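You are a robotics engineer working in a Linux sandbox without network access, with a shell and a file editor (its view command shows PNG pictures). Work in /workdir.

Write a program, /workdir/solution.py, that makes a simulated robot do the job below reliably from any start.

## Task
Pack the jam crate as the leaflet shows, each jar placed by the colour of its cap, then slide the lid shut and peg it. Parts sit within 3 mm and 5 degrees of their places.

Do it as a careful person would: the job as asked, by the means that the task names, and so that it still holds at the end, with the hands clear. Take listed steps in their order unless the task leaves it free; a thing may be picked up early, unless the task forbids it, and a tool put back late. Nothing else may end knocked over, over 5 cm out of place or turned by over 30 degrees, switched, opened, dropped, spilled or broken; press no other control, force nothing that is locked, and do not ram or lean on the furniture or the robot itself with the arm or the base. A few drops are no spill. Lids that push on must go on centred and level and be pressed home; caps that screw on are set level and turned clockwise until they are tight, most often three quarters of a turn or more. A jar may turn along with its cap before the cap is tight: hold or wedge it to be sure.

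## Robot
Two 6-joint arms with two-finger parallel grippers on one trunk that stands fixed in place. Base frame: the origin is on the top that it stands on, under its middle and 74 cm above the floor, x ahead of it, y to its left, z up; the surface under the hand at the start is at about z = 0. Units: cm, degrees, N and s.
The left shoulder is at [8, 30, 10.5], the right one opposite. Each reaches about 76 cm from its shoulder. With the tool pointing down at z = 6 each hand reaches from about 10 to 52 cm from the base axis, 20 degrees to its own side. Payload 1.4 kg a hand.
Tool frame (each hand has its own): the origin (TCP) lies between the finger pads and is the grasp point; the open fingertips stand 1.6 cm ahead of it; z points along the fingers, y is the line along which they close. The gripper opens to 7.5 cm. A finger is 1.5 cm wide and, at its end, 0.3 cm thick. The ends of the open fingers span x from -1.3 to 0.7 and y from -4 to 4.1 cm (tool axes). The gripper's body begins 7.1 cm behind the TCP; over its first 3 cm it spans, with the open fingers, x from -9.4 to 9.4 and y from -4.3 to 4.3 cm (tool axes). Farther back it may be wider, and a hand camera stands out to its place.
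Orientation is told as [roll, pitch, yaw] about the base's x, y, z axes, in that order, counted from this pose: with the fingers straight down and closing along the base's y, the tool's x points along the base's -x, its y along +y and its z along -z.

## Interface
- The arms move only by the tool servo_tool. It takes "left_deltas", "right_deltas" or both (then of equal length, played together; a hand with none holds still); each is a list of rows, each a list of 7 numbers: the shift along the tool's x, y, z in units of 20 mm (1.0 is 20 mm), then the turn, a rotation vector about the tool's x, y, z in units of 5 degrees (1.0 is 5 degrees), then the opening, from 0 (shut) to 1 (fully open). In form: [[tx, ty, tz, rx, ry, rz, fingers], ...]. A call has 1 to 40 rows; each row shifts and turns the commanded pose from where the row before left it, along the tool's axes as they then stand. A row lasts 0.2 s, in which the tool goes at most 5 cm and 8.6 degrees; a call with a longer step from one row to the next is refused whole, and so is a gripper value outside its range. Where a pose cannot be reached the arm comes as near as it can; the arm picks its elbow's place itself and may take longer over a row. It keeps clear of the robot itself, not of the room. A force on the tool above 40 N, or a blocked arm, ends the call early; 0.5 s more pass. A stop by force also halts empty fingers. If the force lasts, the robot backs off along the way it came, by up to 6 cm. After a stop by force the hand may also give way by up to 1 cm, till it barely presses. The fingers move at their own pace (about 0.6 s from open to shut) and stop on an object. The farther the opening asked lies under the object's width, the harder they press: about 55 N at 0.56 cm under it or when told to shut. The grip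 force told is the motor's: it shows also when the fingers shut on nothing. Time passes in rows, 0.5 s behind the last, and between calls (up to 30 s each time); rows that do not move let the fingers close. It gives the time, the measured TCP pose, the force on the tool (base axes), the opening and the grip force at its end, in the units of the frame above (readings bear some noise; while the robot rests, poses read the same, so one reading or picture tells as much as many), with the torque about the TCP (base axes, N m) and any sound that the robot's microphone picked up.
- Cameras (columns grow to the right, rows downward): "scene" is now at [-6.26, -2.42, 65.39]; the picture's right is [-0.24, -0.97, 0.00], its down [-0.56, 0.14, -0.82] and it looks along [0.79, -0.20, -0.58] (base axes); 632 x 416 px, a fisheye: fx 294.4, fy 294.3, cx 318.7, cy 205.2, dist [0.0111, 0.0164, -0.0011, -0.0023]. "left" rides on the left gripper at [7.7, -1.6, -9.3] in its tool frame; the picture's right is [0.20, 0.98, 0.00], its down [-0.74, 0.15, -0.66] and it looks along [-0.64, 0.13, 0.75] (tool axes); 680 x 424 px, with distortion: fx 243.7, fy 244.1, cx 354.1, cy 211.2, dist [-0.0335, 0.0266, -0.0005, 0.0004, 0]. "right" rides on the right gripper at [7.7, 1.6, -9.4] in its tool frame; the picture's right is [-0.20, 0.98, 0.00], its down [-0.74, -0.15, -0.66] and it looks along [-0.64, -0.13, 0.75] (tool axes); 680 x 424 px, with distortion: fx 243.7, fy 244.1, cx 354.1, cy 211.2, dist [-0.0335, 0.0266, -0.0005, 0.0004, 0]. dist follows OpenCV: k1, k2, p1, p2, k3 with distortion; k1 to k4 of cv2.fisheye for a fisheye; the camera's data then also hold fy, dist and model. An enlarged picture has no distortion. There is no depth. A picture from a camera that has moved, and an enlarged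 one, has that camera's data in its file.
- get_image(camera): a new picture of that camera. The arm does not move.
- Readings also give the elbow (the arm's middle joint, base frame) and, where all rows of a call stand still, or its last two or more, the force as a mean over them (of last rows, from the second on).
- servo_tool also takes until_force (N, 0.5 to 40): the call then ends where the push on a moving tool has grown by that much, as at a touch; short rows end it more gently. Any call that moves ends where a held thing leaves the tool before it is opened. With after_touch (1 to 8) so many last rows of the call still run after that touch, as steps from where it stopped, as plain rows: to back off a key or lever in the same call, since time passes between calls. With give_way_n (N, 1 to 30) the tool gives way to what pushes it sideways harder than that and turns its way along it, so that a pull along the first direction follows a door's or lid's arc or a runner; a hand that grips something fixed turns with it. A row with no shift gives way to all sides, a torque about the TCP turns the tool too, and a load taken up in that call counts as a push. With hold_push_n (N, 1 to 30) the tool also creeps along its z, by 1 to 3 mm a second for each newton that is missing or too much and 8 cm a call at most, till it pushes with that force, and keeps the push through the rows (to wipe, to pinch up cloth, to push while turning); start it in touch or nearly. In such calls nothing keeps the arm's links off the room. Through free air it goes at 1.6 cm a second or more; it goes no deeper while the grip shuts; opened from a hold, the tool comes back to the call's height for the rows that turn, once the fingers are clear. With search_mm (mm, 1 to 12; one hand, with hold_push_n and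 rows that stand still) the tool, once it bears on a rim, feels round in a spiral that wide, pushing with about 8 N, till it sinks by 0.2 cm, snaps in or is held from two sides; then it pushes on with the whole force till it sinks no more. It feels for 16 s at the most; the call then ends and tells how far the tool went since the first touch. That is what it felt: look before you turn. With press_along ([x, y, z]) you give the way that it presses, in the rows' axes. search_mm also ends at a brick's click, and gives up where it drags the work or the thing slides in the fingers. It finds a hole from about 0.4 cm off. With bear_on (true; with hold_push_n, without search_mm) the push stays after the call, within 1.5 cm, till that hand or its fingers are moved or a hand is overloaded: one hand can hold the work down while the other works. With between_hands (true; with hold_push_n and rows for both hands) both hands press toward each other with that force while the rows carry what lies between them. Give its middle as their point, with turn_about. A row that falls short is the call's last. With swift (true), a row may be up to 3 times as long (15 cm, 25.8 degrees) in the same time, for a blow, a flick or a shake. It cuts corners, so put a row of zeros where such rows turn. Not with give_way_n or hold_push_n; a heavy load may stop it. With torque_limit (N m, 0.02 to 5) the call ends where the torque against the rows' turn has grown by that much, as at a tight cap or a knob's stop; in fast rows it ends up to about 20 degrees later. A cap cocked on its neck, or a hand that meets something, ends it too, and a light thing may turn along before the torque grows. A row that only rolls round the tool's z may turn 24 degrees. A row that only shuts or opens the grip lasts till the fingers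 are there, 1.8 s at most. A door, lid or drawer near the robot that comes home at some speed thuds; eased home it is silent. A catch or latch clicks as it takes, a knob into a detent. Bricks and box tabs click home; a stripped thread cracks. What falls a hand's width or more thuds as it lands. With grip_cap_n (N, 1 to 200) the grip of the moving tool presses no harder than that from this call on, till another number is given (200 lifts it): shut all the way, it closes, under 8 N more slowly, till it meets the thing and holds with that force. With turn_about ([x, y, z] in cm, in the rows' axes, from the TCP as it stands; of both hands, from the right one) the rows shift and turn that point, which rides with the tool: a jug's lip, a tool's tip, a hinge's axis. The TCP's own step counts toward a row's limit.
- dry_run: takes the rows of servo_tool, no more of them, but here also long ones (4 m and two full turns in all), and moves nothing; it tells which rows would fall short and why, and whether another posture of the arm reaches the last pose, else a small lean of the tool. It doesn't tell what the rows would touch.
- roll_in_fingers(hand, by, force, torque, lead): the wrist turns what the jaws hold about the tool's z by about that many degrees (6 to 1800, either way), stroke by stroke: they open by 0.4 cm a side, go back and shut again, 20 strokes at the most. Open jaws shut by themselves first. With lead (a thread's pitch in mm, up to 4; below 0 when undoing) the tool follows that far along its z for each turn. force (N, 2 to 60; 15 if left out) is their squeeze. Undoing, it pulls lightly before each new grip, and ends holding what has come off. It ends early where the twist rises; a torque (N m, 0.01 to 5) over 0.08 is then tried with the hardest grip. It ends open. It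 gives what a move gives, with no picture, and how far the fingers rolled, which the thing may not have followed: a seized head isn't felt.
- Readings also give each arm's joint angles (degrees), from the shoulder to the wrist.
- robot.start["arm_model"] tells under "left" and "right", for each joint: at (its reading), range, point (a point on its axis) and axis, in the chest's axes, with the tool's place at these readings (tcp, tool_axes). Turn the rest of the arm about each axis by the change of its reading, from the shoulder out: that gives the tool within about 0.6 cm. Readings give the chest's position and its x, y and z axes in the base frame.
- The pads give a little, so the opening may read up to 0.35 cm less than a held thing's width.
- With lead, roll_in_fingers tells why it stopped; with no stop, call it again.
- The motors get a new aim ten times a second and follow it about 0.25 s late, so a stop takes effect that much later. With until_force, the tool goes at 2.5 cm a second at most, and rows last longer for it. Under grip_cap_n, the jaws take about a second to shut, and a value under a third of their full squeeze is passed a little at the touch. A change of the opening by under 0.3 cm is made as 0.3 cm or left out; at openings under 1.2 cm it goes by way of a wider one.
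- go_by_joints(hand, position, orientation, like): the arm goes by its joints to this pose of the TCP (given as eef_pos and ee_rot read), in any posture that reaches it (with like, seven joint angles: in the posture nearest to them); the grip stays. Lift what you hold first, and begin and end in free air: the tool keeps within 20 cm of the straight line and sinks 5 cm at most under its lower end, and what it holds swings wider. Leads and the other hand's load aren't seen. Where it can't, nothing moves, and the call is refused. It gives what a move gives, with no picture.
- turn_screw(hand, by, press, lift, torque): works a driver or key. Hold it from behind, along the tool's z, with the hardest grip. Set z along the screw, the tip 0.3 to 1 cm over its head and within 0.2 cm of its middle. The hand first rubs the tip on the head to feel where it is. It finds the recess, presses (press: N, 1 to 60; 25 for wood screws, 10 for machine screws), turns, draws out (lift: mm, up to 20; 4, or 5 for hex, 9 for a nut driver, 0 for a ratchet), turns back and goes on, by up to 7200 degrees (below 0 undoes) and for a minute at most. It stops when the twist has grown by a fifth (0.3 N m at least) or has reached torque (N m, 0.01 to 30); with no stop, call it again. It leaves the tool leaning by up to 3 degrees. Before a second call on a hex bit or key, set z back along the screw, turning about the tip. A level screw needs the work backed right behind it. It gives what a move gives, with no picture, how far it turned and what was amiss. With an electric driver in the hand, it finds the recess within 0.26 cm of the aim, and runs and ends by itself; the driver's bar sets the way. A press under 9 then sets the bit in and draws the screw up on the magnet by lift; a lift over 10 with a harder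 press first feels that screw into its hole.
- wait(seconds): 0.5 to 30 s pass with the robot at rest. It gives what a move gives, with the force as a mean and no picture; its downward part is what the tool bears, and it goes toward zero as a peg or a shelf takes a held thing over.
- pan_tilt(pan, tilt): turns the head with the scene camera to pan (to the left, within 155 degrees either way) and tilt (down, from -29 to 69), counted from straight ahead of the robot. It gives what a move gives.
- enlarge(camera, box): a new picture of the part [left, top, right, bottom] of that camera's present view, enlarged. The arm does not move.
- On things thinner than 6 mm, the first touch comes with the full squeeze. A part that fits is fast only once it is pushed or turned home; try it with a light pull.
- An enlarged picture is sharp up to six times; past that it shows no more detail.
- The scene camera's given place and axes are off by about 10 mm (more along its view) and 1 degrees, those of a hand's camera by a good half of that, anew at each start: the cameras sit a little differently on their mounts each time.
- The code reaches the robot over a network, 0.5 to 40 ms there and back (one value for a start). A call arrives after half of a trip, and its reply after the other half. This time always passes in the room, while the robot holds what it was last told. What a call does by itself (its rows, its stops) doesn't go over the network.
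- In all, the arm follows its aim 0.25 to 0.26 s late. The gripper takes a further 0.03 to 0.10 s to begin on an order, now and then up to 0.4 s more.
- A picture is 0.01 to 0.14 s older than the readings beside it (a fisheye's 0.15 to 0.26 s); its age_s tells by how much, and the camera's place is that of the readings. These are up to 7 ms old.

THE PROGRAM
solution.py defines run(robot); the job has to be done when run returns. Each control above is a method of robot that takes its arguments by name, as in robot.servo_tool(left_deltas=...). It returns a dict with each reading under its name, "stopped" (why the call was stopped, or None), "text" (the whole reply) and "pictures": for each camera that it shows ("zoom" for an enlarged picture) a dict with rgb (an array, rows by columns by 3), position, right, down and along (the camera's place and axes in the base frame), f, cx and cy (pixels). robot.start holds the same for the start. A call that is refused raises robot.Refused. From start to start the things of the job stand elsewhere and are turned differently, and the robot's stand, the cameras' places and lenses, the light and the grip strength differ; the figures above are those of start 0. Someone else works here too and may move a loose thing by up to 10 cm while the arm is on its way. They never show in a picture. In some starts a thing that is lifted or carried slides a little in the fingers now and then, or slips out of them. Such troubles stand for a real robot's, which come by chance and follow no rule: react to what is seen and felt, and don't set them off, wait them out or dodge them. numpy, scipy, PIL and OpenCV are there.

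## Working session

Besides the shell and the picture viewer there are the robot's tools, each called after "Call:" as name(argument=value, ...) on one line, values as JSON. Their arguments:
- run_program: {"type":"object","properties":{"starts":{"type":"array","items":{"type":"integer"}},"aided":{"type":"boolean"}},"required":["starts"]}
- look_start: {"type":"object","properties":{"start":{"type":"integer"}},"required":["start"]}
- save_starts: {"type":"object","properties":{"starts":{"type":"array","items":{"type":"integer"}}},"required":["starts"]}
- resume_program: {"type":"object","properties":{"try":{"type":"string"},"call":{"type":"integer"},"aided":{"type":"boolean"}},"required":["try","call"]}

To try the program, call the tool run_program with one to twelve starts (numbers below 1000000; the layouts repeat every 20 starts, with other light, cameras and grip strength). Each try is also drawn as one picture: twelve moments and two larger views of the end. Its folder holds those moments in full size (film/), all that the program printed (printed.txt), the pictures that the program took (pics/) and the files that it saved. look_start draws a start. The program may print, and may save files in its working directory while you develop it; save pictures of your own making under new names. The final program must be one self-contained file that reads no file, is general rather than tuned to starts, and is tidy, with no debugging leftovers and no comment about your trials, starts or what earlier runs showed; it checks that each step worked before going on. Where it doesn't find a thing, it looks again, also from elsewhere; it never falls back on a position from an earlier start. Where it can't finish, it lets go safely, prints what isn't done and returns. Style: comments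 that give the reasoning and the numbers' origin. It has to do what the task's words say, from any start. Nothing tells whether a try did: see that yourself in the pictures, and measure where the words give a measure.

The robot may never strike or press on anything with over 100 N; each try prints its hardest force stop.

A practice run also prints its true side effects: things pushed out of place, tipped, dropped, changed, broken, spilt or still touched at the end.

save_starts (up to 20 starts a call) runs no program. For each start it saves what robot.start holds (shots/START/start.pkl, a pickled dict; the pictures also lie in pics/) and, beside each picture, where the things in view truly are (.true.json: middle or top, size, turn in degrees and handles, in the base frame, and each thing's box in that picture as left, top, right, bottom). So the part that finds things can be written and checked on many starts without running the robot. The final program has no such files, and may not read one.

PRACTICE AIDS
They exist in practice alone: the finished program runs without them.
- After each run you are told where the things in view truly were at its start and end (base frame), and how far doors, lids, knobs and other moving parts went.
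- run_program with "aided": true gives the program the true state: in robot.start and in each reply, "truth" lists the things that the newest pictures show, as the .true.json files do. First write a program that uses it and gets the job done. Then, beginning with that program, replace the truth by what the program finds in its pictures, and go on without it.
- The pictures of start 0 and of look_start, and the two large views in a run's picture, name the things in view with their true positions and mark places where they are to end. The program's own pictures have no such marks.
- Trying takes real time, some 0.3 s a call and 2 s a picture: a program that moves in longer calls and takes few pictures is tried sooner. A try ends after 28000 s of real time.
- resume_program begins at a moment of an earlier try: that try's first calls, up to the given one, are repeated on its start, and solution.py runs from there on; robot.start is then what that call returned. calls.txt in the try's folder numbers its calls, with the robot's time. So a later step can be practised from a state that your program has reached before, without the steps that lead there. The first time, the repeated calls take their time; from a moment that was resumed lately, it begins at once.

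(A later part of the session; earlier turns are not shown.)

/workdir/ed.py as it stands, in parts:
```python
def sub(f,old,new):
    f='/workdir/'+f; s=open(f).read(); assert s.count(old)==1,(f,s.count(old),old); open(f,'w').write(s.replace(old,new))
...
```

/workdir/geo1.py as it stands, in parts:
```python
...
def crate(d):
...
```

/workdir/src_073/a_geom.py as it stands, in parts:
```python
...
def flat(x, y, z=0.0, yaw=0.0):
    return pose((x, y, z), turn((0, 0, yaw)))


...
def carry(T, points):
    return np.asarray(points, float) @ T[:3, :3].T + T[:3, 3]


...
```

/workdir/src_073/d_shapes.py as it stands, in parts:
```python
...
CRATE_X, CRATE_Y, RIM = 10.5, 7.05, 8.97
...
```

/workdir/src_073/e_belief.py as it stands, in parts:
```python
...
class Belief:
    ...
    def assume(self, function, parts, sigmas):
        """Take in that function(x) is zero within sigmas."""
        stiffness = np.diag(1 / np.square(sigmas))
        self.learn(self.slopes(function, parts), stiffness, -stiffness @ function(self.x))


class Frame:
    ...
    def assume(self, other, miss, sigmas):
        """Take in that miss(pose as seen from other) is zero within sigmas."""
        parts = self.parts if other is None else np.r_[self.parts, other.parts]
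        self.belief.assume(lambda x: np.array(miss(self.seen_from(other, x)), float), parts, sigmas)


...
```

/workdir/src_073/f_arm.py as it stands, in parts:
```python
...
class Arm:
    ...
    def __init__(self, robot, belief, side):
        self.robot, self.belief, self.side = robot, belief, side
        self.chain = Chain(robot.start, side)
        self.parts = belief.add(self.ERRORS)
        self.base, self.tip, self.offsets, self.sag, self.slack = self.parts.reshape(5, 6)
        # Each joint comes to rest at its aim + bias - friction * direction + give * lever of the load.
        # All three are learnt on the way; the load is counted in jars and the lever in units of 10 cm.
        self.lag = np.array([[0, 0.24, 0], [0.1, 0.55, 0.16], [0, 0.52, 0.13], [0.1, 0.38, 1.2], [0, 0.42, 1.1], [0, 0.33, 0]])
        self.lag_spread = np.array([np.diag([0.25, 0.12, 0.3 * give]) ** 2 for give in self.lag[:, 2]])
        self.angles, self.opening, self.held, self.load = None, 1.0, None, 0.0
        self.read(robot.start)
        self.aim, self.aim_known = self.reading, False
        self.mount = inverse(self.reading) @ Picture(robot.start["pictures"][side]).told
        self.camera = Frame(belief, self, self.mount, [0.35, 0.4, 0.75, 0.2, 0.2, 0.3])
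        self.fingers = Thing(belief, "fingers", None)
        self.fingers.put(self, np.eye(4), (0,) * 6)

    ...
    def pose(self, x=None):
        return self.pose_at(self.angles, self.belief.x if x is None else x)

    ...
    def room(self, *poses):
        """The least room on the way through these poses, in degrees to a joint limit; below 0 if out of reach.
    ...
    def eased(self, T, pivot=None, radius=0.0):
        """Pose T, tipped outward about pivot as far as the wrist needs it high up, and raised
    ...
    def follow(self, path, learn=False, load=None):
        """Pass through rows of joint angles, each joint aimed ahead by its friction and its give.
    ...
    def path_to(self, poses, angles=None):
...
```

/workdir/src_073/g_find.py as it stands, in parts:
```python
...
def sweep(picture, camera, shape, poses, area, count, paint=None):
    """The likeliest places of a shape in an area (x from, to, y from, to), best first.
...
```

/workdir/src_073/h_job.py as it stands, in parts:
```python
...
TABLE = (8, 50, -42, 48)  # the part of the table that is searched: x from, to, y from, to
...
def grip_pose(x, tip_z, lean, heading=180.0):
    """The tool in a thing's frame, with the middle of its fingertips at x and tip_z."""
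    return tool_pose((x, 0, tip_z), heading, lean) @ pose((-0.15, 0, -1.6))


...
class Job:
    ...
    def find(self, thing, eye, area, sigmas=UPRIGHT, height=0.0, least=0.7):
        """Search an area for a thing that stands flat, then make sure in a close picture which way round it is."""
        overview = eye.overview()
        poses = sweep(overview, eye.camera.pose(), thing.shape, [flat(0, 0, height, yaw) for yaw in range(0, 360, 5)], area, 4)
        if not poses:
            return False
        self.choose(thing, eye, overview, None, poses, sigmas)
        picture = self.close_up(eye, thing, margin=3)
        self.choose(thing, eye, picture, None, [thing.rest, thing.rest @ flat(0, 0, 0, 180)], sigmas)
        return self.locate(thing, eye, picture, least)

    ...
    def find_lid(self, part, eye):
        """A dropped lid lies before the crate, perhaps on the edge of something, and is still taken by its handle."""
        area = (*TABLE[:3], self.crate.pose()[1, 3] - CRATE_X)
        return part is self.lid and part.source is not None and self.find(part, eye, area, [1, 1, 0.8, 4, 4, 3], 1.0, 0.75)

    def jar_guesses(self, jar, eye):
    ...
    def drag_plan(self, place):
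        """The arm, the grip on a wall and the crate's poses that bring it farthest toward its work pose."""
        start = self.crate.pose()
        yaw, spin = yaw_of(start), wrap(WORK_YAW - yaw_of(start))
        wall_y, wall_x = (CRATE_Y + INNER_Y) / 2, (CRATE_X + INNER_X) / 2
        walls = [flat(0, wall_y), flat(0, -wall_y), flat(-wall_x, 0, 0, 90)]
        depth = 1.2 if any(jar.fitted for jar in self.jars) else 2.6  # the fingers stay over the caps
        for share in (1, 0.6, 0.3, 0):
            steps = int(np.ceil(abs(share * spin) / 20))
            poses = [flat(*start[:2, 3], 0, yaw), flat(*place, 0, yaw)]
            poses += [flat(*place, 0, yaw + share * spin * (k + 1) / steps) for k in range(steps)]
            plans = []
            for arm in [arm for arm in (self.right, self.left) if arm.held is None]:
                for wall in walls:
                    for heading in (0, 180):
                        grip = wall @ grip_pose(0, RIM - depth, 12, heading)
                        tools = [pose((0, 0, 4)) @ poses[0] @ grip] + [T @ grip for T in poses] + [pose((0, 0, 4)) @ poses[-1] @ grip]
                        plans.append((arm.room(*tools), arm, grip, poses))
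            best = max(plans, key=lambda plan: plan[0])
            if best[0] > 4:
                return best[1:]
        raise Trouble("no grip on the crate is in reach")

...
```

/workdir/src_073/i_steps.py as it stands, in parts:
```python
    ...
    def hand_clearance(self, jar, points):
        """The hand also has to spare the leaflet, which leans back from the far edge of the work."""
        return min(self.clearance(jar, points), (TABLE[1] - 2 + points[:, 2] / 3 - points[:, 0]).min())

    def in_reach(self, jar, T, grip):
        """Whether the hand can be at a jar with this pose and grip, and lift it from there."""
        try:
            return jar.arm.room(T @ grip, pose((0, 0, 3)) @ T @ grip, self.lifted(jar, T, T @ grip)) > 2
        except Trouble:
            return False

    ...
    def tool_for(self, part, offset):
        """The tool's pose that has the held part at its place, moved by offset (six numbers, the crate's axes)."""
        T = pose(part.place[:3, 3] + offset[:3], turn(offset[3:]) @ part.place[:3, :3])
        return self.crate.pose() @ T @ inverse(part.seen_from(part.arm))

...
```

```bash
cd /workdir && cat src/i_steps.py
```

```text
    # ------------------------------------------------------------ picking up

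    def aids_for(self, part):
        """Large things near a part, which tell where the camera is before the part itself is sought."""
        if part in self.jars:
            return [jar for jar in self.jars if jar is not part and not jar.fitted]
        return [other for other in (self.lid,) if other is not part and not other.fitted]

    def approach(self, part, T):
        """The tool's poses for a part at T: a first look from 8 cm, a second just over it, and the grip.

        A divider is hard to tell from other lines when it is seen on edge, so the first look is from its side.
        """
        arm, grip = part.arm, T @ part.grip
        aside = 4.5 * np.sign(T[:2, 1] @ (arm.chain.foot - T[:2, 3])) * T[:3, 1] * (part.kind == "divider")
        # A fallen jar may lie deep between others; the fingers stay over those until they go straight down.
        rise = max(3.0, JAR_TALL + 3 - grip[2, 3]) if part.astray else 3.0
        return [arm.eased(pose(aside + [0, 2 * self.slant, rise + 5.5]) @ grip), arm.eased(pose((0, 0, rise)) @ grip), grip]

    def lifted(self, part, T, tool):
        """The tool's pose that has a part, now at T, high enough to be carried."""
        foot = min(carry(T, part.shape.corners), key=lambda corner: corner[2]) if part.astray else T[:3, 3]
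        rise = pose((0, 0, CLEAR_Z - foot[2]))
        return part.arm.eased(rise @ tool, carry(rise, foot), part.radius)

    def choose_grip(self, part):
        """Turn a symmetrical part's frame so that its grip lies best in reach."""
        def merit(spin):
            T = part.pose() @ flat(0, 0, 0, spin)
            try:
                first, second, grip = self.approach(part, T)
                lean = length(turn_of(inverse(grip) @ self.lifted(part, T, grip)))
                cramped = part in self.jars and self.hand_clearance(part, carry(grip, hand)) < 0
                return min(part.arm.room(grip, second), 15) - lean / 2 - abs(spin) / 100 - 30 * cramped
            except Trouble:
                return -180
        hand = hand_outline(part.opening)
        spins = (0,) if part is self.lid else (0, 180) if part.kind == "divider" else range(-160, 181, 20)
        part.respin(max(spins, key=merit))

    def reach_for(self, part, inside):
        """Bring the open fingers round a part, with a look at it after each move."""
        arm = part.arm
        arm.opening = part.opening / FULL_GAP
        arm.swing(self.approach(part, part.pose())[0])
        picture = self.see(arm, part, aids=[self.crate] if inside else self.aids_for(part))
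        if not (part.astray or self.cap_fits(part, arm.camera, picture)):
            part.rest = None
            raise Lost(f"the jar under the hand is not the {part.name}")
        arm.go(self.approach(part, part.pose())[1])
        self.see(arm, part, aids=[self.crate] * inside)
        if inside and part in self.jars:
            # The fingers pass the rim over the cell's middle, even if the jar stands against a wall.
            arm.go(*[pose((0, 0, rise)) @ self.crate.pose() @ part.place @ part.grip for rise in (3.0, 1.5)], pace=0.5)
        arm.go(part.pose() @ part.grip, pace=0.8)
        # In free air the arm lands within 5 mm.
        if arm.distance_to(part.pose() @ part.grip) > 0.8:
            raise Lost(f"something keeps the fingers from the {part.name}")
        arm.settle(part.pose() @ part.grip, 0.15)
        self.see(arm, part)

    def grasp(self, part):
        inside = self.entered(part)
        if part in self.jars:
            part.plan_grip(inside)
        arm = part.arm
        self.change_to(arm)
        if inside:
            part.respin(-self.offset(part)[5] * part.round)
        elif part.astray:
            self.choose_stray_grip(part)
        else:
            self.choose_grip(part)
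        self.reach_for(part, inside)
        arm.set_gap(0)
        if not part.gripped:
            raise Lost(f"the fingers missed the {part.name}")
        # The shut fingers centre a part and lay it flat against their pads.
        arm.held, part.source = part, part.pose()
        part.hang_on(arm)
        part.loosen([0.04, 0.3, 0.04, 2.0, 0.4, 0.01 if part.round else 2.0])
        part.assume(arm, lambda T: (carry(T, part.pivot)[1], T[1, 2], 0 if part.round else T[1, 0]), (0.04, 0.01, 0.006))

    def check_grip(self, part):
        if not part.gripped:
            raise Lost(f"the {part.name} has slipped out of the fingers")

    def lift(self, part):
        arm = part.arm
        free = pose((0, 0, 2.6)) @ arm.pose()
        arm.go(free, pace=0.6, learn=False, load=part.weight)
        self.check_grip(part)
        # The soft arm stays well behind if more than the part hangs on it.
        if arm.distance_to(free) > 0.8:
            self.put_back(part)
            raise Lost(f"the {part.name} does not come free")
        arm.go(self.lifted(part, part.pose(), arm.pose()))
        self.see(arm, part)
        if part in self.jars and (inverse(part.seen_from(arm)) - part.grip)[2, 3] > 0.35:
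            self.put_back(part)
            raise Lost(f"the {part.name} has slid in the fingers and has to be gripped anew")

    def put_back(self, part):
        """Set a held part down where it was taken from."""
        arm = part.arm
        tool = part.source @ inverse(part.seen_from(arm))
        if length((tool - arm.pose())[:2, 3]) > 3:
            # A part that is turned over on the way would dip by up to 3 cm.
            arm.swing(self.lifted(part, part.source, tool), pace=2.2, arch=8)
        arm.go(pose((0, 0, 2.6)) @ tool, tool, pace=0.6, learn=False)
        arm.follow([arm.angles] * 3, load=0.0)
        arm.set_gap(part.opening)
        arm.held, part.parent, part.rest = None, None, None
        self.withdraw(arm, arm.pose())

    # ------------------------------------------------------------ saving a dropped jar

    def clearance(self, jar, points):
        """How far points stay from the table and from all things but this jar."""
        others = [thing for thing in self.things if thing.known and thing is not jar]
        return min(points[:, 2].min(), *(thing.shape.gap_to(carry(inverse(thing.pose()), points)) for thing in others))

    def hand_clearance(self, jar, points):
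        """The hand also has to spare the leaflet, which leans back from the far edge of the work."""
        return min(self.clearance(jar, points), (TABLE[1] - 2 + points[:, 2] / 3 - points[:, 0]).min())

    def in_reach(self, jar, T, grip):
        """Whether the hand can be at a jar with this pose and grip, and lift it from there."""
        try:
            return jar.arm.room(T @ grip, pose((0, 0, 3)) @ T @ grip, self.lifted(jar, T, T @ grip)) > 2
        except Trouble:
            return False

    def choose_stray_grip(self, jar):
        """Take a grip on a stray jar that has room: by the cap if possible, and as nearly from its top as can be."""
        arm, middle = jar.arm, carry(jar.pose(), (0, 0, JAR_TALL / 2))
        arm.swing(arm.eased(tool_pose(middle + [0, 0, 13], arm.chain.bearing(middle) + 12 * self.slant, 10)))
        self.see(arm, jar, aids=[self.crate])
        T = jar.pose()
        for height, radius in (JAR_TALL - 0.7, CAP_RADIUS), (3.0, JAR_RADIUS), (1.2, JAR_RADIUS):
            grips = []
            for spare in (1.6, 0.65):
                hand = hand_outline(2 * radius + spare)
                for spin, lean in product(range(0, 360, 15), range(-110, 111, 10)):
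                    # The fingertips reach 0.7 past the jar's axis. They come from above and close about level.
                    grip = tool_pose((0, 0, height), 0, lean) @ pose((-0.15, 0, -0.9))
                    tool = T @ flat(0, 0, 0, spin) @ grip
                    if tool[2, 2] < -0.6 and abs(tool[2, 1]) < 0.25 and (abs(lean) <= 90 or radius == JAR_RADIUS):
                        gap = self.hand_clearance(jar, carry(tool, hand))
                        if gap > 0:
                            grips.append((abs(lean) - 100 * min(gap, 0.4) - 10 * spare, spin, spare, grip))
            for _, spin, spare, grip in sorted(grips, key=lambda entry: entry[0]):
                if self.in_reach(jar, T @ flat(0, 0, 0, spin), grip):
                    jar.respin(spin)
                    jar.grip, jar.width, jar.opening = grip, 2 * radius, 2 * radius + spare
                    return
        raise Trouble(f"there is no room to grip the {jar.name}")

    def resting_place(self, jar):
        """A pose for a held jar on free table, with room for the hand as it leans there; upright if possible.

        Let go within 38 degrees of upright a jar rights itself, which spares the wrist up to 28 of them.
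        """
        grip, hand = inverse(jar.seen_from(jar.arm)), hand_outline(jar.opening)
        spots = [flat(x, y) for x, y in product(range(32, 45, 3), range(16, -5, -3))
                 if length(jar.arm.chain.foot - (x, y)) < 43
                 and self.hand_clearance(jar, np.array([(x, y, 5), (x, y, 9)])) > 4.9]
        hinge = np.cross(grip[:3, 2], (0, 0, -1)) + 1e-9
        for tilt, spot, heading in product((0, 10, 20, 28, 90), spots, range(0, 360, 15)):
            tipped = turn(tilt * hinge / length(hinge))
            foot = -tipped[:, 2] * [1, 1, 0] * (JAR_TALL / 2 if tilt == 90 else 0)
            T = spot @ flat(0, 0, JAR_RADIUS * length(tipped[2, :2]), heading) @ pose(foot, tipped)
            # A jar that lies behind the crate shows its cap to the head only if it lies across the view.
            if abs(T[0, 2]) < 0.5 and self.hand_clearance(jar, carry(T @ grip, hand)) > 0.5 and self.in_reach(jar, T, grip):
                return T
        return jar.source

    def stand_up(self, jar):
        """Take a stray jar out of wherever it has landed and stand it where it can be gripped as usual.

        One that can only be had by its glass may have to be laid down there first.
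        """
        for _ in range(2):
            if jar.waiting:
                self.grasp(jar)
                self.lift(jar)
            jar.source = self.resting_place(jar)
            self.put_back(jar)
            self.survey()
            if not jar.astray:
                return
        raise Trouble(f"the {jar.name} does not stand up")

    # ------------------------------------------------------------ putting in

    def tool_for(self, part, offset):
        """The tool's pose that has the held part at its place, moved by offset (six numbers, the crate's axes)."""
        T = pose(part.place[:3, 3] + offset[:3], turn(offset[3:]) @ part.place[:3, :3])
        return self.crate.pose() @ T @ inverse(part.seen_from(part.arm))

    def offset(self, part):
        """How far a part is from its place: a shift and a turn in the crate's axes."""
        T = part.seen_from(self.crate)
        return np.r_[T[:3, 3] - part.place[:3, 3], turn_of(T[:3, :3] @ part.place[:3, :3].T)]

    def entered(self, part):
        """Whether a part is all but in its place, or the lid's nose in the grooves."""
        offset = self.offset(part)
        along = self.lid_depth() > 1.1 if part is self.lid else abs(offset[0]) < 1
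        return bool(along and length(offset[1:3]) < 1 and (part is not self.long or self.in_guides()))

    def misfit(self, part):
        """How far a part is off its place, as a share of what is allowed."""
        offset = self.offset(part)
        return max(length(offset[:3]) / SHIFT_ALLOWED, length(offset[3:5 if part.round else 6]) / TURN_ALLOWED)

    def hover(self, part, offset):
        T = self.tool_for(part, np.array(offset, float))
        return part.arm.eased(T, (T @ part.seen_from(part.arm))[:3, 3], part.radius)

    def bring(self, part):
        """Carry a part over its place, or the lid in front of its grooves."""
        offset = self.lid_offset(-2.0, rise=2.0) if part is self.lid else (0, 0, CLEAR_Z - part.place[2, 3], 0, 0, 0)
        part.arm.swing(self.hover(part, offset), pace=2.2)
        self.look_at(part)

    def look_at(self, part):
        """Measure a held part against the crate from the hand and from the head; each hides some from one of them.

        The part may have crept in the fingers since the last look.
        """
        arm = part.arm
        self.check_grip(part)
        part.loosen(CREPT)
        near = self.match(self.crate, arm.camera, self.see(arm, part))
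        # The gripper hides the small parts from the head.
        far = self.oversee(self.crate, *[part] * (part in (self.long, self.lid)))[0]
        if near is False or far is False or not (near or far):
            raise Lost("the crate is not where it should be")

    def line_up(self, part, goal, tolerance):
        """Hold a part at an offset from its place, till it looks to be within tolerance of it."""
        arm = part.arm
        arm.go(self.hover(part, goal), pace=0.6, load=part.weight)
        self.look_at(part)
        arm.settle(self.hover(part, goal), tolerance, part.radius)

    def height(self, part):
        """How far the highest corner of a part's foot is over its place."""
        corners = part.shape.corners
        foot = corners[corners[:, 2] < corners[:, 2].min() + 0.01]
        return float((carry(part.seen_from(self.crate), foot) - carry(part.place, foot))[:, 2].max())

    def sink(self, part, edge, aside, sway):
        """Lower a part past an edge that lies this far over its place. Tells whether it got past.

        The arm is a spring of under 1 N per mm, so aiming 6 mm beyond the edge presses with about 5 N.
        If the part catches, it is rubbed about on the edge with half of that.
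        """
        arm = part.arm
        goal = np.array(aside, float) + [0, 0, edge - 0.6, 0, 0, 0]
        for size in (0, 0.7, 1.0, 1.3):
            if size:
                phases = np.linspace(0, 2 * np.pi, 31)[1:]
                rubs = [goal + [0, 0, 0.25, 0, 0, 0] + size * np.array([sway[0] * np.sin(2 * a), sway[1] * np.sin(3 * a),
                                                                       0, 0, 0, sway[2] * np.sin(a)]) for a in phases]
                arm.follow(arm.path_to([self.tool_for(part, rub) for rub in rubs]))
            arm.go(self.tool_for(part, goal), pace=0.3, learn=False)
            if self.height(part) < edge - 0.3:
                return True
        return False

    def enter(self, part, edge, tolerance, aside=(0,) * 6, sway=(0.25, 0.25, 0)):
        """Get a part past an edge; where it stays caught, lift it off, measure again and retry."""
        for _ in range(5):
            self.line_up(part, np.array(aside, float) + [0, 0, edge + 0.45, 0, 0, 0], tolerance)
            entered = self.sink(part, edge, aside, sway)
            self.crate.loosen(NUDGED)
            if entered:
                return
        raise Trouble(f"the {part.name} does not go in")

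    def seat(self, part):
        """Set a part down on its place with a light push. A jar has room to land aside, and then is set down
        again with that allowed for."""
        arm, aside = part.arm, np.zeros(6)
        for attempt in range(3):
            if attempt:
                aside[:2] -= 0.7 * self.offset(part)[:2]
                arm.go(self.tool_for(part, aside + [0, 0, 0.6, 0, 0, 0]), pace=0.5, learn=False)
            for push in (0.15, 1.0):
                arm.go(self.tool_for(part, aside - [0, 0, push, 0, 0, 0]), pace=0.5, learn=False)
                if self.offset(part)[2] < 0.4:
                    break
            else:
                raise Trouble(f"the {part.name} does not go down")
            if part not in self.jars:
                break
            self.look_at(part)
            if length(self.offset(part)[:2]) < 0.14:
                break
        arm.follow([arm.angles] * 3, load=0.0)

    def let_go(self, part):
        """The hand springs aside as it opens, so it is led up from where it held the part."""
        arm, tool = part.arm, part.arm.pose()
        arm.set_gap(part.release)
        arm.held = None
        part.put(self.crate, part.place, PLAY[part.kind])
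        self.crate.loosen(NUDGED)
        self.withdraw(arm, tool)
        part.fitted = True
        if not self.match(part, arm.camera, self.see(arm, aids=[self.crate])):
            self.inspect([part])

    def withdraw(self, arm, tool):
        """Take an empty hand straight up from a pose, out of whatever it is in."""
        arm.go(*[pose((0, 0, rise)) @ tool for rise in (0.2, 2.5)], pace=0.8, learn=False, load=0.0)
        arm.go(arm.eased(pose((0, 0, 16 - arm.pose()[2, 3])) @ arm.pose()))

    def start_divider(self, part):
        """Square to the walls a divider has 1 mm of play; turned askew it passes the rim with 4 mm."""
        skew = 16 if part is self.long else 20
        skew = max(skew, -skew, key=lambda angle: part.arm.room(self.hover(part, (0, 0, RIM, 0, 0, angle))))
        self.enter(part, RIM - FLOOR, 0.2, (0, 0, 0, 0, 0, skew))
        edge = GUIDE_TOP - FLOOR if part is self.long else DIVIDER_TALL
        part.arm.go(self.hover(part, (0, 0, edge + 0.7, 0, 0, skew)), pace=0.5, learn=False)
        (self.find_guides if part is self.long else self.find_notch)(part, edge)

    def find_guides(self, part, edge):
        """Rubbing may turn the empty crate, and then an end of the long divider goes down beside its guides."""
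        for _ in range(3):
            self.enter(part, edge, 0.08, sway=(0, 0.2, 1.0))
            self.look_at(part)
            if self.in_guides():
                return
            part.arm.go(pose((0, 0, 1.1)) @ part.arm.pose(), pace=0.4, learn=False)
        raise Trouble("the long divider misses its guides")

    def in_guides(self):
        """Between its guides an end of the long divider is 0.6 mm off the middle at most, beside them 7 mm."""
        offset = self.offset(self.long)
        return abs(offset[1]) + INNER_X * abs(np.radians(offset[5])) < 0.35

    def find_notch(self, part, edge):
        """First a short divider's cut has to take the long one, and half way down the long one's notch takes it."""
        self.enter(part, edge, 0.15, sway=(0.25, 0, 0))
        if not self.sink(part, DIVIDER_TALL / 2, (0,) * 6, (0.25, 0, 0)):
            raise Trouble(f"the {part.name} does not find its notch")

    def start_jar(self, jar):
        """Past the rim it keeps 2.5 mm more from the walls than in its cell."""
        self.enter(jar, RIM - FLOOR, 0.2, (*-0.25 * np.sign(jar.place[:2, 3].round()), 0, 0, 0, 0))
        self.enter(jar, DIVIDER_TALL, 0.15)

    def start_peg(self, peg):
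        """At its stop the lid's hole lies 1.5 mm short of the sill's; once in it, the peg draws the lid into line."""
        self.lid.loosen([0.2, 0, 0, 0, 0, 0])
        self.see(peg.arm, aids=[self.crate, self.lid])
        self.enter(peg, HEAD_FOOT, 0.06, (self.offset(self.lid)[0], 0, 0, 0, 0, 0))
        if not self.sink(peg, HEAD_FOOT - LID_THICK, (0,) * 6, (0.42, 0.15, 0)):
            raise Trouble("the peg does not find the sill's hole")
        self.lid.put(self.crate, self.lid.place, PLAY["lid"])

    # ------------------------------------------------------------ closing

    def lid_offset(self, depth, aside=0.0, rise=0.0, dip=0.0):
        """The lid's offset when its nose is this deep in the crate and dips by an angle."""
        return np.array([2 * LID_X - depth, aside, rise + LID_X * np.sin(np.radians(dip)), 0, -dip, 0])

    def lid_depth(self):
        return 2 * LID_X - self.offset(self.lid)[0]

    def try_grooves(self, lid):
        """Get the nose into the grooves, which leave it 1 mm of play up and down. Tells whether it is in.

        It comes a little high, touches the lips and slides down them onto the sill; failing that it is rubbed about.
        """
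        arm = lid.arm
        self.line_up(lid, self.lid_offset(-0.7, 0, 0.15, 1.0), 0.08)
        way = [self.lid_offset(0.3, 0, 0.15, 1.0), self.lid_offset(0.5, 0, -0.1, 1.0), self.lid_offset(0.7, 0, 0, 1.0)]
        arm.go(*[self.tool_for(lid, goal) for goal in way], pace=0.1, learn=False)
        for size in (0.25, 0.35, 0.45):
            if self.lid_depth() > 0.45:
                break
            rubs = [self.lid_offset(0.55, 0.6 * size * np.sin(3 * a), size * np.sin(2 * a), 1.0)
                    for a in np.linspace(0, 2 * np.pi, 37)[1:]]
            arm.follow(arm.path_to([self.tool_for(lid, rub) for rub in rubs + way[-1:]]))
        if self.lid_depth() > 0.45:
            arm.go(self.tool_for(lid, self.lid_offset(1.8, 0, 0, 0.5)), pace=0.3, learn=False)
        self.crate.loosen(NUDGED)
        self.look_at(lid)
        return self.lid_depth() > 1.1

    def start_lid(self, lid):
        if not any(self.try_grooves(lid) for _ in range(6)):
            raise Trouble("the lid does not enter its grooves")

    def slide_shut(self, lid):
        """Push the lid along in stages, each aimed anew, and at last 4 mm beyond its stop: that is about 4 N."""
        for depth in (6, 12, 18.5, 2 * LID_X + 0.4):
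            if depth > self.lid_depth():
                lid.arm.go(self.tool_for(lid, self.lid_offset(depth)), pace=0.6, learn=False, load=0.0)
                self.crate.loosen(NUDGED)
                self.look_at(lid)
        if self.lid_depth() < 2 * LID_X - 0.5:
            raise Trouble("the lid sticks")
```

```bash
cd /workdir && cat src/j_run.py; cat debug.py
```

```text
    # ------------------------------------------------------------ the whole job

    def change_to(self, arm):
        """Only one arm at a time is over the table. A look at the crate tells how its readings are off."""
        if self.working is not arm:
            self.park(self.left if arm is self.right else self.right)
            self.working = arm
            if arm.held is None:
                self.view_crate(arm)

    def fit_part(self, part):
        """Take a part from wherever it is, or is held, to its place."""
        if part.astray:
            self.stand_up(part)
        if part.waiting:
            self.grasp(part)
            if not self.entered(part):
                self.lift(part)
        self.change_to(part.arm)
        if not self.entered(part):
            self.bring(part)
            {"divider": self.start_divider, "jar": self.start_jar, "lid": self.start_lid, "peg": self.start_peg}[part.kind](part)
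        if part is self.lid:
            self.slide_shut(part)
        else:
            if part in self.jars:
                self.line_up(part, (0, 0, 0.7, 0, 0, 0), 0.1)
            self.seat(part)
        self.let_go(part)

    def inspect(self, parts):
        """Measure fitted parts afresh from the head, to about 0.5 mm; neighbours and fingers may have pushed them."""
        self.park(self.right)
        self.park(self.left)
        for part in parts:
            part.put(self.crate, part.place, PLAY[part.kind])
        crate_seen, *seen = self.oversee(self.crate, *parts)
        if not crate_seen:
            raise Lost("the crate is not where it should be")
        for part in [part for part, there in zip(parts, seen) if not there]:
            part.fitted, part.rest = False, None
            raise Lost(f"the {part.name} is not in its place")

    def dividers_square(self):
        """The jars may have turned a short divider about its notch; if so, start to put it right.

        No fingers fit between the jars, so the end jar that it has turned toward is gripped and pushes it back.
        """
        for divider in self.shorts:
            divider.put(self.crate, divider.place, PLAY["divider"])
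        self.oversee(*self.shorts)
        for divider in self.shorts:
            shift, *_, skew = self.offset(divider)
            if abs(skew) > 0.7 * TURN_ALLOWED and divider.resets < 3:
                along = np.sign(divider.place[0, 3])
                jar = next(jar for jar in self.jars if CELLS[jar.colour] == (along, -along * np.sign(skew)))
                jar.fitted, divider.resets = False, divider.resets + 1
                self.grasp(jar)
                play = CELL_X - NOTCH_X - DIVIDER_THICK / 2 - JAR_RADIUS
                self.line_up(jar, (shift - along * play, 0, 0.7, 0, 0, 0), 0.1)
                return False
        return True

    def pack(self):
        """Do whatever is left, in the leaflet's order. A step ends when its parts sit within 0.7 of what is allowed."""
        self.survey()
        if self.lid.source is None or self.right.held is self.lid:
            self.bring_crate()
        while self.steps:
            parts = self.steps[0]
            for part in parts:
                if not part.fitted:
                    self.fit_part(part)
            self.inspect(parts)
            worst = max(parts, key=lambda part: self.misfit(part) * (part.resets < 3))
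            if self.misfit(worst) > 0.7 and worst.resets < 3:
                worst.fitted, worst.resets = False, worst.resets + 1
            elif parts is not self.jars or self.dividers_square():
                self.steps.pop(0)

    def recover(self):
        """Get both hands into free air after some trouble; a part that is still gripped is kept."""
        # The next looks are taken a little to one side, so that a misleading view is not met twice.
        self.slant = {0: 1, 1: -1, -1: 0}[self.slant]
        for arm in (self.right, self.left):
            part = arm.held
            if part is not None and part.gripped:
                if part is self.lid and self.lid_depth() > -1 and self.height(part) < 1:
                    arm.go(self.tool_for(part, self.lid_offset(-2.0)), pace=0.6, learn=False)
                if part.pose()[2, 3] < CLEAR_Z - 3:
                    arm.go(pose((0, 0, CLEAR_Z - 2 - part.pose()[2, 3])) @ arm.pose(), pace=0.6, learn=False)
                arm.go(self.lifted(part, part.pose(), arm.pose()), load=part.weight)
                part.loosen(part.slide)
                if self.match(part, arm.camera, arm.look()):
                    continue
                self.put_back(part)
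            elif part is not None:
                arm.held, part.parent, part.rest = None, None, None
            if self.crate.parent is arm:
                self.set_crate_down()
            if arm.opening == 0:
                arm.set_gap(arm.gap + 0.8)
            if arm.pose()[2, 3] < 14:
                self.withdraw(arm, arm.pose())
            # What was learnt about this arm may rest on a thing that had been moved.
            self.belief.fade(arm.parts, 0.0, arm.ERRORS)

    def give_up(self):
        """Set down what is held and take both hands clear."""
        self.recover()
        for arm in (self.right, self.left):
            if arm.held is not None:
                self.put_back(arm.held)
            self.park(arm)

    def undone(self):
        return [part.name for part in self.parts
                if not part.fitted or not part.known or self.misfit(part) > 1]


def run(robot):
    """Work on after any trouble, till five in a row have brought no progress."""
    job = Job(robot)
    troubles, best = 0, 0
    while job.steps and troubles < 5:
        try:
            if troubles:
                job.recover()
            job.pack()
        except Exception as trouble:
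            print("Trouble:", trouble)
            progress = sum(part.fitted + part.resets for part in job.parts)
            troubles, best = (1, progress) if progress > best else (troubles + 1, best)
    if job.steps:
        try:
            job.give_up()
        except Exception as trouble:
            print("Trouble:", trouble)
    undone = job.undone()
    print("Not done: " + ", ".join(undone) if undone else "The crate is packed, shut and pegged.")


# ---- development aids
import pickle, time as _time, os as _os
np.set_printoptions(precision=2, suppress=True, linewidth=200)
LOGF = open('log.txt', 'w')
def log(*a): print(*a, file=LOGF, flush=True)
class Spy:
    last_truth = None
    def __init__(s, robot): s._r, s.n, s.start, s.Refused, s.truth, s.replies, s.t = robot, 0, robot.start, robot.Refused, {}, [], 0
    def __getattr__(s, name):
        def call(**kw):
            r = getattr(s._r, name)(**kw); s.n += 1; s.t = r.get('time', s.t)
            if r.get('stopped'): log(s.n, 'STOPPED', r['stopped'])
            extra = [l for l in r['text'].split('\n') if any(w in l for w in ('sound', 'heard', 'thud', 'click', 'out of reach', 'microphone'))]
            if extra: log(s.n, 'TEXT', extra)
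            if 'pictures' in r and r['pictures']: s.last_truth = r.get('truth')
            s.replies.append((name, {k: v for k, v in r.items() if k != 'pictures'}))
            return r
        return call
NAMES = {'crate': 'jam crate', 'red jar': 'strawberry', 'yellow jar': 'quince', 'purple jar': 'plum', 'green jar': 'gooseberry', 'orange jar': 'apricot', 'blue jar': 'blueberry', 'lid': 'sliding lid', 'peg': 'lid peg', 'long divider': 'long div', 'first short divider': 'short div', 'second short divider': 'short div'}
def true_of(thing):
    tr = getattr(SPY, 'last_truth', None)
    if isinstance(tr, dict): tr = tr.get('things')
    c = [t for t in (tr or []) if NAMES.get(thing.name, '?') in t['name'] and 'leaflet' not in t['name']]
    mid = carry(thing.pose(), (thing.shape.corners.min(0) + thing.shape.corners.max(0)) / 2)
    return min(c, key=lambda t: length(np.array(t['centre']) - mid), default=None), mid
_Fit_init, _Fit_accept = Fit.__init__, Fit.accept
DRAWN = {}
def _init(self, thing, camera, picture, screens, leeway=(0,) * 6):
    t = _time.time(); _Fit_init(self, thing, camera, picture, screens, leeway)
    log(f'{SPY.n:4d} fit {thing.name:16s} share {self.share:.2f} n {self.count:3d} odd {self.oddness:5.1f} shift', self.shift, 'LOOSE' if np.any(leeway) else '', f'{_time.time() - t:.1f}s')
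    self._pic, self._screens = picture, screens
def _accept(self):
    _Fit_accept(self); p = self._pic
    if np.any(self.leeway): log(SPY.n, 'MOVED', self.thing.name, self.shift)
    if not hasattr(p, 'drawn'): p.drawn = cv2.resize(p.rgb[:, :, ::-1].copy(), None, fx=1.5, fy=1.5, interpolation=cv2.INTER_CUBIC); p.number = SPY.n
    P, _, _ = self.thing.shape.samples(p, self.pose, 4, self._screens)
    for u in (p.pixels(carry(self.pose, P)) + .5) * 1.5 - .5: cv2.circle(p.drawn, (int(round(u[0])), int(round(u[1]))), 1, (255, 255, 0), -1)
    cv2.imwrite(f'ov_{p.number:03d}.jpg', p.drawn)
    t, mid = true_of(self.thing)
    if t is not None and JOB and JOB[0].crate.rest is not None:
        c, _ = true_of(JOB[0].crate); rel = ''
        if c is not None and self.thing is not JOB[0].crate and JOB[0].crate.rest is not None:
            mine = carry(inverse(JOB[0].crate.pose()), mid); C = flat(*c['centre'][:2], 0, c['yaw'])
            rel = f"in crate {mine} true {carry(inverse(C), t['centre'])} yaw {t.get('yaw')} tilt {t.get('tilt')}"
        log('         ok: world err', mid - t['centre'], f"yaw err {wrap(yaw_of(self.thing.pose()) - (t.get('yaw') or 0), 180):.1f}", rel)
Fit.__init__, Fit.accept = _init, _accept
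JOB = []
def probe(j, tag, *parts):
    c, _ = true_of(j.crate); C = flat(*c['centre'][:2], 0, c['yaw']); out = []
    for p in parts:
        t, mid = true_of(p)
        if t: out.append(f"| {p.name[:3]} {(carry(inverse(C), t['centre']) - carry(p.place, (p.shape.corners.min(0) + p.shape.corners.max(0)) / 2))[:2 if 'jar' in p.name else 3]}" + (f" yaw {wrap(t['yaw'] - c['yaw'] - 90, 180)}" if 'short' in p.name else ''))
    log(SPY.n, 'PROBE', tag, 'crate', c['centre'][:2], c['yaw'], *out)
def frames_of(j):
    d = {t.name: t for t in j.things}; d.update(mount=j.head.mount, zoom=j.head.camera)
    for a in (j.left, j.right): d.update({a.side: a, a.side + 'cam': a.camera, a.side + 'fing': a.fingers})
    return d
def checkpoint(j):
    d = frames_of(j); names = {id(f): n for n, f in d.items()}; st = dict(x=j.belief.x, spread=j.belief.spread, wide=j.head.wide.__dict__, n=SPY.n, frames={})
    for n, f in d.items():
        if isinstance(f, Arm): st['frames'][n] = dict({k: v for k, v in f.__dict__.items() if k in 'load lag lag_spread angles opening aim aim_known reading gap force'.split()}, held=f.held and f.held.name)
        else: st['frames'][n] = dict({k: v for k, v in f.__dict__.items() if k in 'own rest fitted source resets grip place opening release astray width'.split()}, parent=names.get(id(f.parent)), **({'arm': f.arm.side} if isinstance(f, Part) else {}))
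    st['working'], st['steps'] = j.working and j.working.side, len(j.steps)
    pickle.dump(st, open(f'ck_{SPY.n:03d}.pkl', 'wb'))
def restore(robot, folder, n):
    robot.start = pickle.load(open(f'{folder}/start.pkl', 'rb')); pickle.dump(robot.start, open('start.pkl', 'wb'))
    class Stub:
        start = robot.start
        pan_tilt = wait = lambda s, **k: None
        def get_image(s, camera): return s.start
    j = Job(Stub()); j.robot = j.head.robot = j.left.robot = j.right.robot = robot; st = pickle.load(open(f'{folder}/ck_{n:03d}.pkl', 'rb')); d = frames_of(j); robot.n = n
    j.belief.x, j.belief.spread = st['x'], st['spread']; j.head.wide = Picture.__new__(Picture); j.head.wide.__dict__.update(st['wide'])
    for k, v in st['frames'].items():
        d[k].__dict__.update({a: d.get(b) if a in ('parent', 'held', 'arm') else b for a, b in v.items()})
    j.working, j.steps = d.get(st.get('working')), j.steps[-st['steps']:]
    return j
def _trace(cls, name):
    f = getattr(cls, name)
    def g(self, *a, **k):
        log(f'{SPY.n:4d} t={SPY.t:.0f} >', name, *[getattr(x, 'name', getattr(x, 'side', x if np.isscalar(x) else '')) for x in a])
        if name.startswith(('fit_part', 'bring', 'recover', 'inspect')): checkpoint(self)
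        r = f(self, *a, **k)
        if name in ('sink', 'seat', 'line_up'): log('       ', name, r, 'offset', self.offset(a[0]), f'height {self.height(a[0]):.2f}')
        if name == 'inspect':
            log(SPY.n, 'INSPECT', *[f'| {p.name[:3]} {self.offset(p)[:2]} {self.misfit(p):.2f}' for p in a[0]])
            if SPY.last_truth: probe(self, 'true', *a[0], *(self.shorts + [self.long] if a[0] is self.jars else []))
        return r
    setattr(cls, name, g)
for _n in 'survey seek peer bring_crate view_crate fit_part grasp lift bring line_up try_grooves slide_shut inspect recover give_up sink seat let_go find_guides find_notch stand_up put_back'.split():
    if hasattr(Job, _n): _trace(Job, _n)
_go = Arm.go
def _g(self, *poses, **k):
    _go(self, *poses, **k); T = self.pose(); W = poses[-1]
    log(f'{SPY.n:4d} go {self.side}', W[:3, 3], 'miss', T[:3, 3] - W[:3, 3], turn_of(T @ inverse(W)), 'F', self.force, 'gap', self.gap)
Arm.go = _g
LAGS = []; _ll = Arm.learn_lag
def _l(self, lags, causes, travel):
    LAGS.append((self.side, self.held and self.held.name, lags, causes, travel, self.chain.levers(self.angles, (0, 0, 3.5)))); _ll(self, lags, causes, travel)
Arm.learn_lag = _l
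_Job_init = Job.__init__
def _ji(self, robot): _Job_init(self, robot); JOB.append(self)
Job.__init__ = _ji
_print = print
def print(*a, **k):
    if len(a) > 1 and isinstance(a[1], Exception) and not isinstance(a[1], Trouble):
        import traceback; log(SPY.n, 'PRINT EXC', traceback.format_exc())
    if 'file' not in k: _print(SPY.n, *a); log(SPY.n, 'PRINT', *a)
    else: _print(*a, **k)
_cs = Job.cap_fits
def _c(self, jar, camera, picture):
    if jar in self.jars: log(SPY.n, 'cap', jar.name, round(float(picture.sample(picture.pixels(carry(jar.seen_from(camera), CAP_DISC))[None], coloured(picture, jar.colour)).mean()), 2))
    return _cs(self, jar, camera, picture)
Job.cap_fits = _c
_run = run
def run(robot):
    global SPY
    SPY = Spy(robot); t = _time.time(); pickle.dump(robot.start, open('start.pkl', 'wb'))
    try: _run(SPY)
    finally:
        log('real time', round(_time.time() - t)); pickle.dump(SPY.replies, open('replies.pkl', 'wb')); pickle.dump(LAGS, open('lags.pkl', 'wb'))
if hasattr(Job, 'resting_place'):
    _sp, _cg = Job.resting_place, Job.choose_stray_grip
    def _s(self, jar):
        T = _sp(self, jar); g = inverse(jar.seen_from(jar.arm))
        log(SPY.n, 'PRINT stand at', T[:3, 3], 'tilt', round(np.degrees(np.arccos(min(1, T[2, 2])))), 'heading', round(yaw_of(T)), 'in hand', g[:3, 3], 'lean', round(np.degrees(np.arcsin(g[0, 2])))); return T
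    def _k(self, jar):
        _cg(self, jar); T = jar.pose(); W = T @ jar.grip
        log(SPY.n, 'PRINT grip: jar', carry(T, (0, 0, 3.4)), T[:3, 2], 'lean', round(np.degrees(np.arcsin(jar.grip[0, 2]))), 'open', jar.opening, 'tool z', W[:3, 2], 'clear', round(self.clearance(jar, carry(W, hand_outline(jar.opening))), 2))
    Job.resting_place, Job.choose_stray_grip = _s, _k
_chg = Job.choose_grip
def _ch(self, part):
    _chg(self, part)
    if part in self.jars: log(SPY.n, 'GRIP', part.name, 'heading', round(yaw_of(part.pose())), 'clear', round(self.clearance(part, carry(part.pose() @ part.grip, hand_outline(part.opening))), 2))
Job.choose_grip = _ch
```

```bash
cd /workdir && cat ed.py && awk 'length>120 {print FILENAME": "FNR": "length}' src/*.py && sed -n 1,200p mock.py
```

```text
def sub(f,old,new):
    f='/workdir/'+f; s=open(f).read(); assert s.count(old)==1,(f,s.count(old),old); open(f,'w').write(s.replace(old,new))
def cut(f,start,end,new):
    """replace from start up to (not including) end"""
    f='/workdir/'+f; s=open(f).read(); i=s.index(start); j=len(s) if end is None else s.index(end,i+1); open(f,'w').write(s[:i]+new+s[j:])
src/f_arm.py: 27: 127
src/h_job.py: 281: 127
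src/h_job.py: 333: 123
src/h_job.py: 400: 134
src/i_steps.py: 19: 124
src/i_steps.py: 83: 121
src/i_steps.py: 175: 124
src/i_steps.py: 266: 121
src/j_run.py: 22: 129
"""Kinematic smoke test: perfect arms, fits that confirm the belief. usage: mock.py layouts.."""
import sys,pickle,json,os,traceback,time
import numpy as np
src=open('/workdir/solution.py').read()
os.makedirs('/tmp/mock',exist_ok=True); os.chdir('/tmp/mock')
G={}; exec(compile(src,'/workdir/solution.py','exec'),G); globals().update({k:v for k,v in G.items() if not k.startswith('__')})
def fake_search(sight,spread,**k):
    n=len(sight.samples(np.zeros(6))[0])
    return np.zeros(6),np.linalg.inv(np.linalg.inv(spread)+np.eye(6)*100),(1.0,2*n)
G['search']=fake_search
def fake_refine(sights,x,spread,*a,**k):
    x,c,s=fake_search(sights[0],spread); return x,c,(s,)
G['refine']=fake_refine
JAM=dict(red='strawberry',yellow='quince',purple='plum',green='gooseberry',orange='apricot',blue='blueberry')
G['coloured']=lambda picture,colour: colour
G['Job'].cap_fits=lambda *a: True
def fake_sweep(picture,camera,shape,poses,area,count,paint=None):
    ext=np.ptp(shape.corners,axis=0)
    if paint: return [flat(*t['centre'][:2],.4) for t in TR if JAM[paint[0]] in t['name']]
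    t=min([t for t in TR if t.get('size') and 'divider' not in t['name']],key=lambda t:abs(np.array(t['size'][:2])-ext[:2]).sum())
    return [flat(*t['centre'][:2],0,t['yaw'])]
G['sweep']=fake_sweep
class Refused(Exception): pass
class Robot:
    Refused=Refused
    def __init__(s,n):
        s.start=pickle.load(open(f'/workdir/shots/{n}/start.pkl','rb')); s.ch={k:Chain(s.start,k) for k in ('left','right')}
        s.q={k:c.rest.copy() for k,c in s.ch.items()}; s.T={k:c.tool for k,c in s.ch.items()}; s.gap=dict(left=7.5,right=7.5); s.t=0; s.calls=0; s.pics=0
        s.scene=json.load(open('/workdir/runs/009_start16/pics/008_scene.json')); s.scene['rgb']=np.zeros((416,632,3),np.uint8)
        s.zoom=json.load(open('/workdir/runs/009_start16/pics/009_zoom.json')); s.zoom['rgb']=np.zeros((632,632,3),np.uint8); s.low=99
    def reply(s):
        r=dict(stopped=None,text='',time=s.t); s.calls+=1
        for k in s.T:
            r[k+'_eef_pos']=s.T[k][:3,3].tolist(); r[k+'_ee_rot']=Rotation.from_matrix(s.T[k][:3,:3]@DOWN).as_euler('xyz',degrees=True).tolist()
            q=np.zeros(7); q[s.ch[k].real]=s.q[k]; r[k+'_joint angles']=q.tolist(); r[k+'_force']=[0,0,0]; r[k+'_finger_gap']=s.gap[k]; r[k+'_finger_force']=0
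        return r
    def to(s,k,T):
        q=s.ch[k].solve(T,s.q[k]); assert q is not None and s.ch[k].room(q)>-.01,('reach',k,T[:3,3],q)
        s.q[k],s.T[k]=q,T
    def servo_tool(s,**kw):
        for k in s.T:
            rows=kw.get(k+'_deltas',[]); assert len(rows)<=40
            for r in rows:
                r=np.array(r); assert length(r[:3])*2<=5.001 and length(r[3:6])*5<=8.6,r
                s.to(k,s.T[k]@nudge(np.r_[r[:3]*2,r[3:6]*5])); s.t+=.2
                w=0
                if G['JOB']:
                    J=G['JOB'][-1]; a=getattr(J,k); tcp=a.pose_at(s.q[k],J.belief.x)[:3,3]
                    if tcp[2]<8.5 and abs(carry(inverse(J.crate.pose()),tcp)[:2]-0).max()>6 and not J.long.fitted and length(tcp[:2]-J.crate.pose()[:2,3])<11: w=1.0
                    for p in J.kit+J.jars:
                        if p.rest is not None and (length((p.pose()@p.grip)[:3,3]-tcp)<(2.5 if 'jar' in p.name else 1.2) or p is a.held): w=p.width
                s.gap[k]=max(r[6]*7.5,w if s.gap[k]>=w-1e-6 else 0)
        s.t+=.5; return s.reply()
    def go_by_joints(s,hand,position,orientation,**k):
        s.to(hand,pose(position,Rotation.from_euler('xyz',orientation,degrees=True).as_matrix()@DOWN)); return s.reply()
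    def pan_tilt(s,**k): return s.reply()
    def wait(s,seconds): s.t+=seconds; return s.reply()
    def get_image(s,camera): s.pics+=1; return dict(text='',pictures={camera:s.scene if camera=='scene' else s.start['pictures'][camera]})
    def enlarge(s,camera,box): s.pics+=1; return dict(text='',pictures={'zoom':s.zoom if camera=='scene' else s.start['pictures'][camera]})
G['Fit'].accept=G['_Fit_accept']
_ai=Arm.__init__
def ai(self,*a): _ai(self,*a); self.lag[:]=0; self.lag_spread*=1e-6
Arm.__init__=ai
for n in map(int,sys.argv[1:]):
    TR=[]
    for f in ('scene','left','right'): TR+=[t for t in json.load(open(f'/workdir/shots/{n}/pics/000_{f}.true.json'))['things'] if not any(t['centre']==u['centre'] for u in TR)]
    G['JOB'].clear(); r=Robot(n); t=time.time()
    try: G['run'](r)
    except Exception: G['_print'](''.join(traceback.format_exc().splitlines(True)[-7:]))
    G['_print']('layout',n,'robot time',round(r.t),'calls',r.calls,'pics',r.pics,'cpu',round(time.time()-t))
```

```bash
cd /workdir && cat > x_tidy.py <<'EOF'
from ed import sub
sub('src/h_job.py','''        """A dropped lid lies before the crate, perhaps on the edge of something, and is still taken by its handle."""
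        area = (*TABLE[:3], self.crate.pose()[1, 3] - CRATE_X)
        return part is self.lid and part.source is not None and self.find(part, eye, area, [1, 1, 0.8, 4, 4, 3], 1.0, 0.75)
''','''        """Off its holder the lid lies right of the crate, perhaps on an edge, and is still taken by its handle."""
        if part is not self.lid or not self.parts_tray.known:
            return False
        area = (*TABLE[:3], self.crate.pose()[1, 3] - CRATE_X)
        return self.find(part, eye, area, [1, 1, 0.8, 4, 4, 3], height=1.0, least=0.75)
''')
sub('src/f_arm.py','''        self.lag = np.array([[0, 0.24, 0], [0.1, 0.55, 0.16], [0, 0.52, 0.13], [0.1, 0.38, 1.2], [0, 0.42, 1.1], [0, 0.33, 0]])
''','''        self.lag = np.array([[0, 0.24, 0], [0.1, 0.55, 0.16], [0, 0.52, 0.13],
                             [0.1, 0.38, 1.2], [0, 0.42, 1.1], [0, 0.33, 0]])
''')
sub('src/h_job.py','''        poses = sweep(overview, eye.camera.pose(), thing.shape, [flat(0, 0, height, yaw) for yaw in range(0, 360, 5)], area, 4)
''','''        yaws = [flat(0, 0, height, yaw) for yaw in range(0, 360, 5)]
        poses = sweep(overview, eye.camera.pose(), thing.shape, yaws, area, 4)
''')
sub('src/h_job.py','''            plans = []
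            for arm in [arm for arm in (self.right, self.left) if arm.held is None]:
                for wall in walls:
                    for heading in (0, 180):
                        grip = wall @ grip_pose(0, RIM - depth, 12, heading)
                        tools = [pose((0, 0, 4)) @ poses[0] @ grip] + [T @ grip for T in poses] + [pose((0, 0, 4)) @ poses[-1] @ grip]
                        plans.append((arm.room(*tools), arm, grip, poses))
''','''            way, plans = [over @ poses[0], *poses, over @ poses[-1]], []
            for arm, wall, heading in product(arms, walls, (0, 180)):
                grip = wall @ grip_pose(0, RIM - depth, 12, heading)
                plans.append((arm.room(*[T @ grip for T in way]), arm, grip, poses))
''')
sub('src/h_job.py','''  # the fingers stay over the caps
''','''  # the fingers stay over the caps
        arms, over = [arm for arm in (self.right, self.left) if arm.held is None], pose((0, 0, 4))
''')
sub('src/i_steps.py','''        return [arm.eased(pose(aside + [0, 2 * self.slant, rise + 5.5]) @ grip), arm.eased(pose((0, 0, rise)) @ grip), grip]
''','''        first, second = pose(aside + [0, 2 * self.slant, rise + 5.5]), pose((0, 0, rise))
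        return [arm.eased(first @ grip), arm.eased(second @ grip), grip]
''')
sub('src/i_steps.py','''        part.assume(arm, lambda T: (carry(T, part.pivot)[1], T[1, 2], 0 if part.round else T[1, 0]), (0.04, 0.01, 0.006))
''','''        part.assume(arm, lambda T: (carry(T, part.pivot)[1], T[1, 2], 0 if part.round else T[1, 0]),
                    (0.04, 0.01, 0.006))
''')
sub('src/i_steps.py','''            if abs(T[0, 2]) < 0.5 and self.hand_clearance(jar, carry(T @ grip, hand)) > 0.5 and self.in_reach(jar, T, grip):
                return T
''','''            if (abs(T[0, 2]) < 0.5 and self.hand_clearance(jar, carry(T @ grip, hand)) > 0.5
                    and self.in_reach(jar, T, grip)):
                return T
''')
sub('src/i_steps.py','''        for size in (0, 0.7, 1.0, 1.3):
            if size:
                phases = np.linspace(0, 2 * np.pi, 31)[1:]
                rubs = [goal + [0, 0, 0.25, 0, 0, 0] + size * np.array([sway[0] * np.sin(2 * a), sway[1] * np.sin(3 * a),
                                                                       0, 0, 0, sway[2] * np.sin(a)]) for a in phases]
                arm.follow(arm.path_to([self.tool_for(part, rub) for rub in rubs]))
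''','''        waves = np.array([(sway[0] * np.sin(2 * a), sway[1] * np.sin(3 * a), 0, 0, 0, sway[2] * np.sin(a))
                          for a in np.linspace(0, 2 * np.pi, 31)[1:]])
        for size in (0, 0.7, 1.0, 1.3):
            if size:
                rubs = goal + [0, 0, 0.25, 0, 0, 0] + size * waves
                arm.follow(arm.path_to([self.tool_for(part, rub) for rub in rubs]))
''')
sub('src/j_run.py','''            {"divider": self.start_divider, "jar": self.start_jar, "lid": self.start_lid, "peg": self.start_peg}[part.kind](part)
''','''            start = {"divider": self.start_divider, "jar": self.start_jar, "lid": self.start_lid, "peg": self.start_peg}
            start[part.kind](part)
''')
EOF
python3 x_tidy.py && awk 'length>120 {print FILENAME": "FNR": "length}' src/*.py; cat rall.sh; cat states.txt | tail -5; python3 -m pyflakes --version 2>/dev/null
```

```text
#!/bin/bash
# one resuming solution for all saved drop states (states.txt: rundir call colour|-)
cd /workdir
cat > e5.py <<'P'


def run(robot):
    table = [l.split() for l in open('/workdir/states.txt')]
    now = robot.wait(seconds=0.5)
    def gap(s):
        R = pickle.load(open(f'/workdir/runs/{s[0]}/replies.pkl', 'rb'))[:int(s[1])]
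        r = [r for _, r in R if 'left_eef_pos' in r][-1]
        return sum(length(np.array(r[k]) - now[k]) for k in ('left_eef_pos', 'right_eef_pos'))
    d, n, colour, *share = min(table, key=gap)
    j = restore(robot, f'/workdir/runs/{d}', int(n))
    if share: drop(j, colour + ' jar', float(share[0]))
    go_on(j, None if colour == '-' else colour + ' jar', 4)
P
cat src/*.py x1.py e5.py debug.py > solution.py
037_start105 320 blue 0.65
037_start106 161 red 0.45
037_start107 359 orange 0.6
037_start108 200 purple 0.75
037_start109 302 blue 0.3
```

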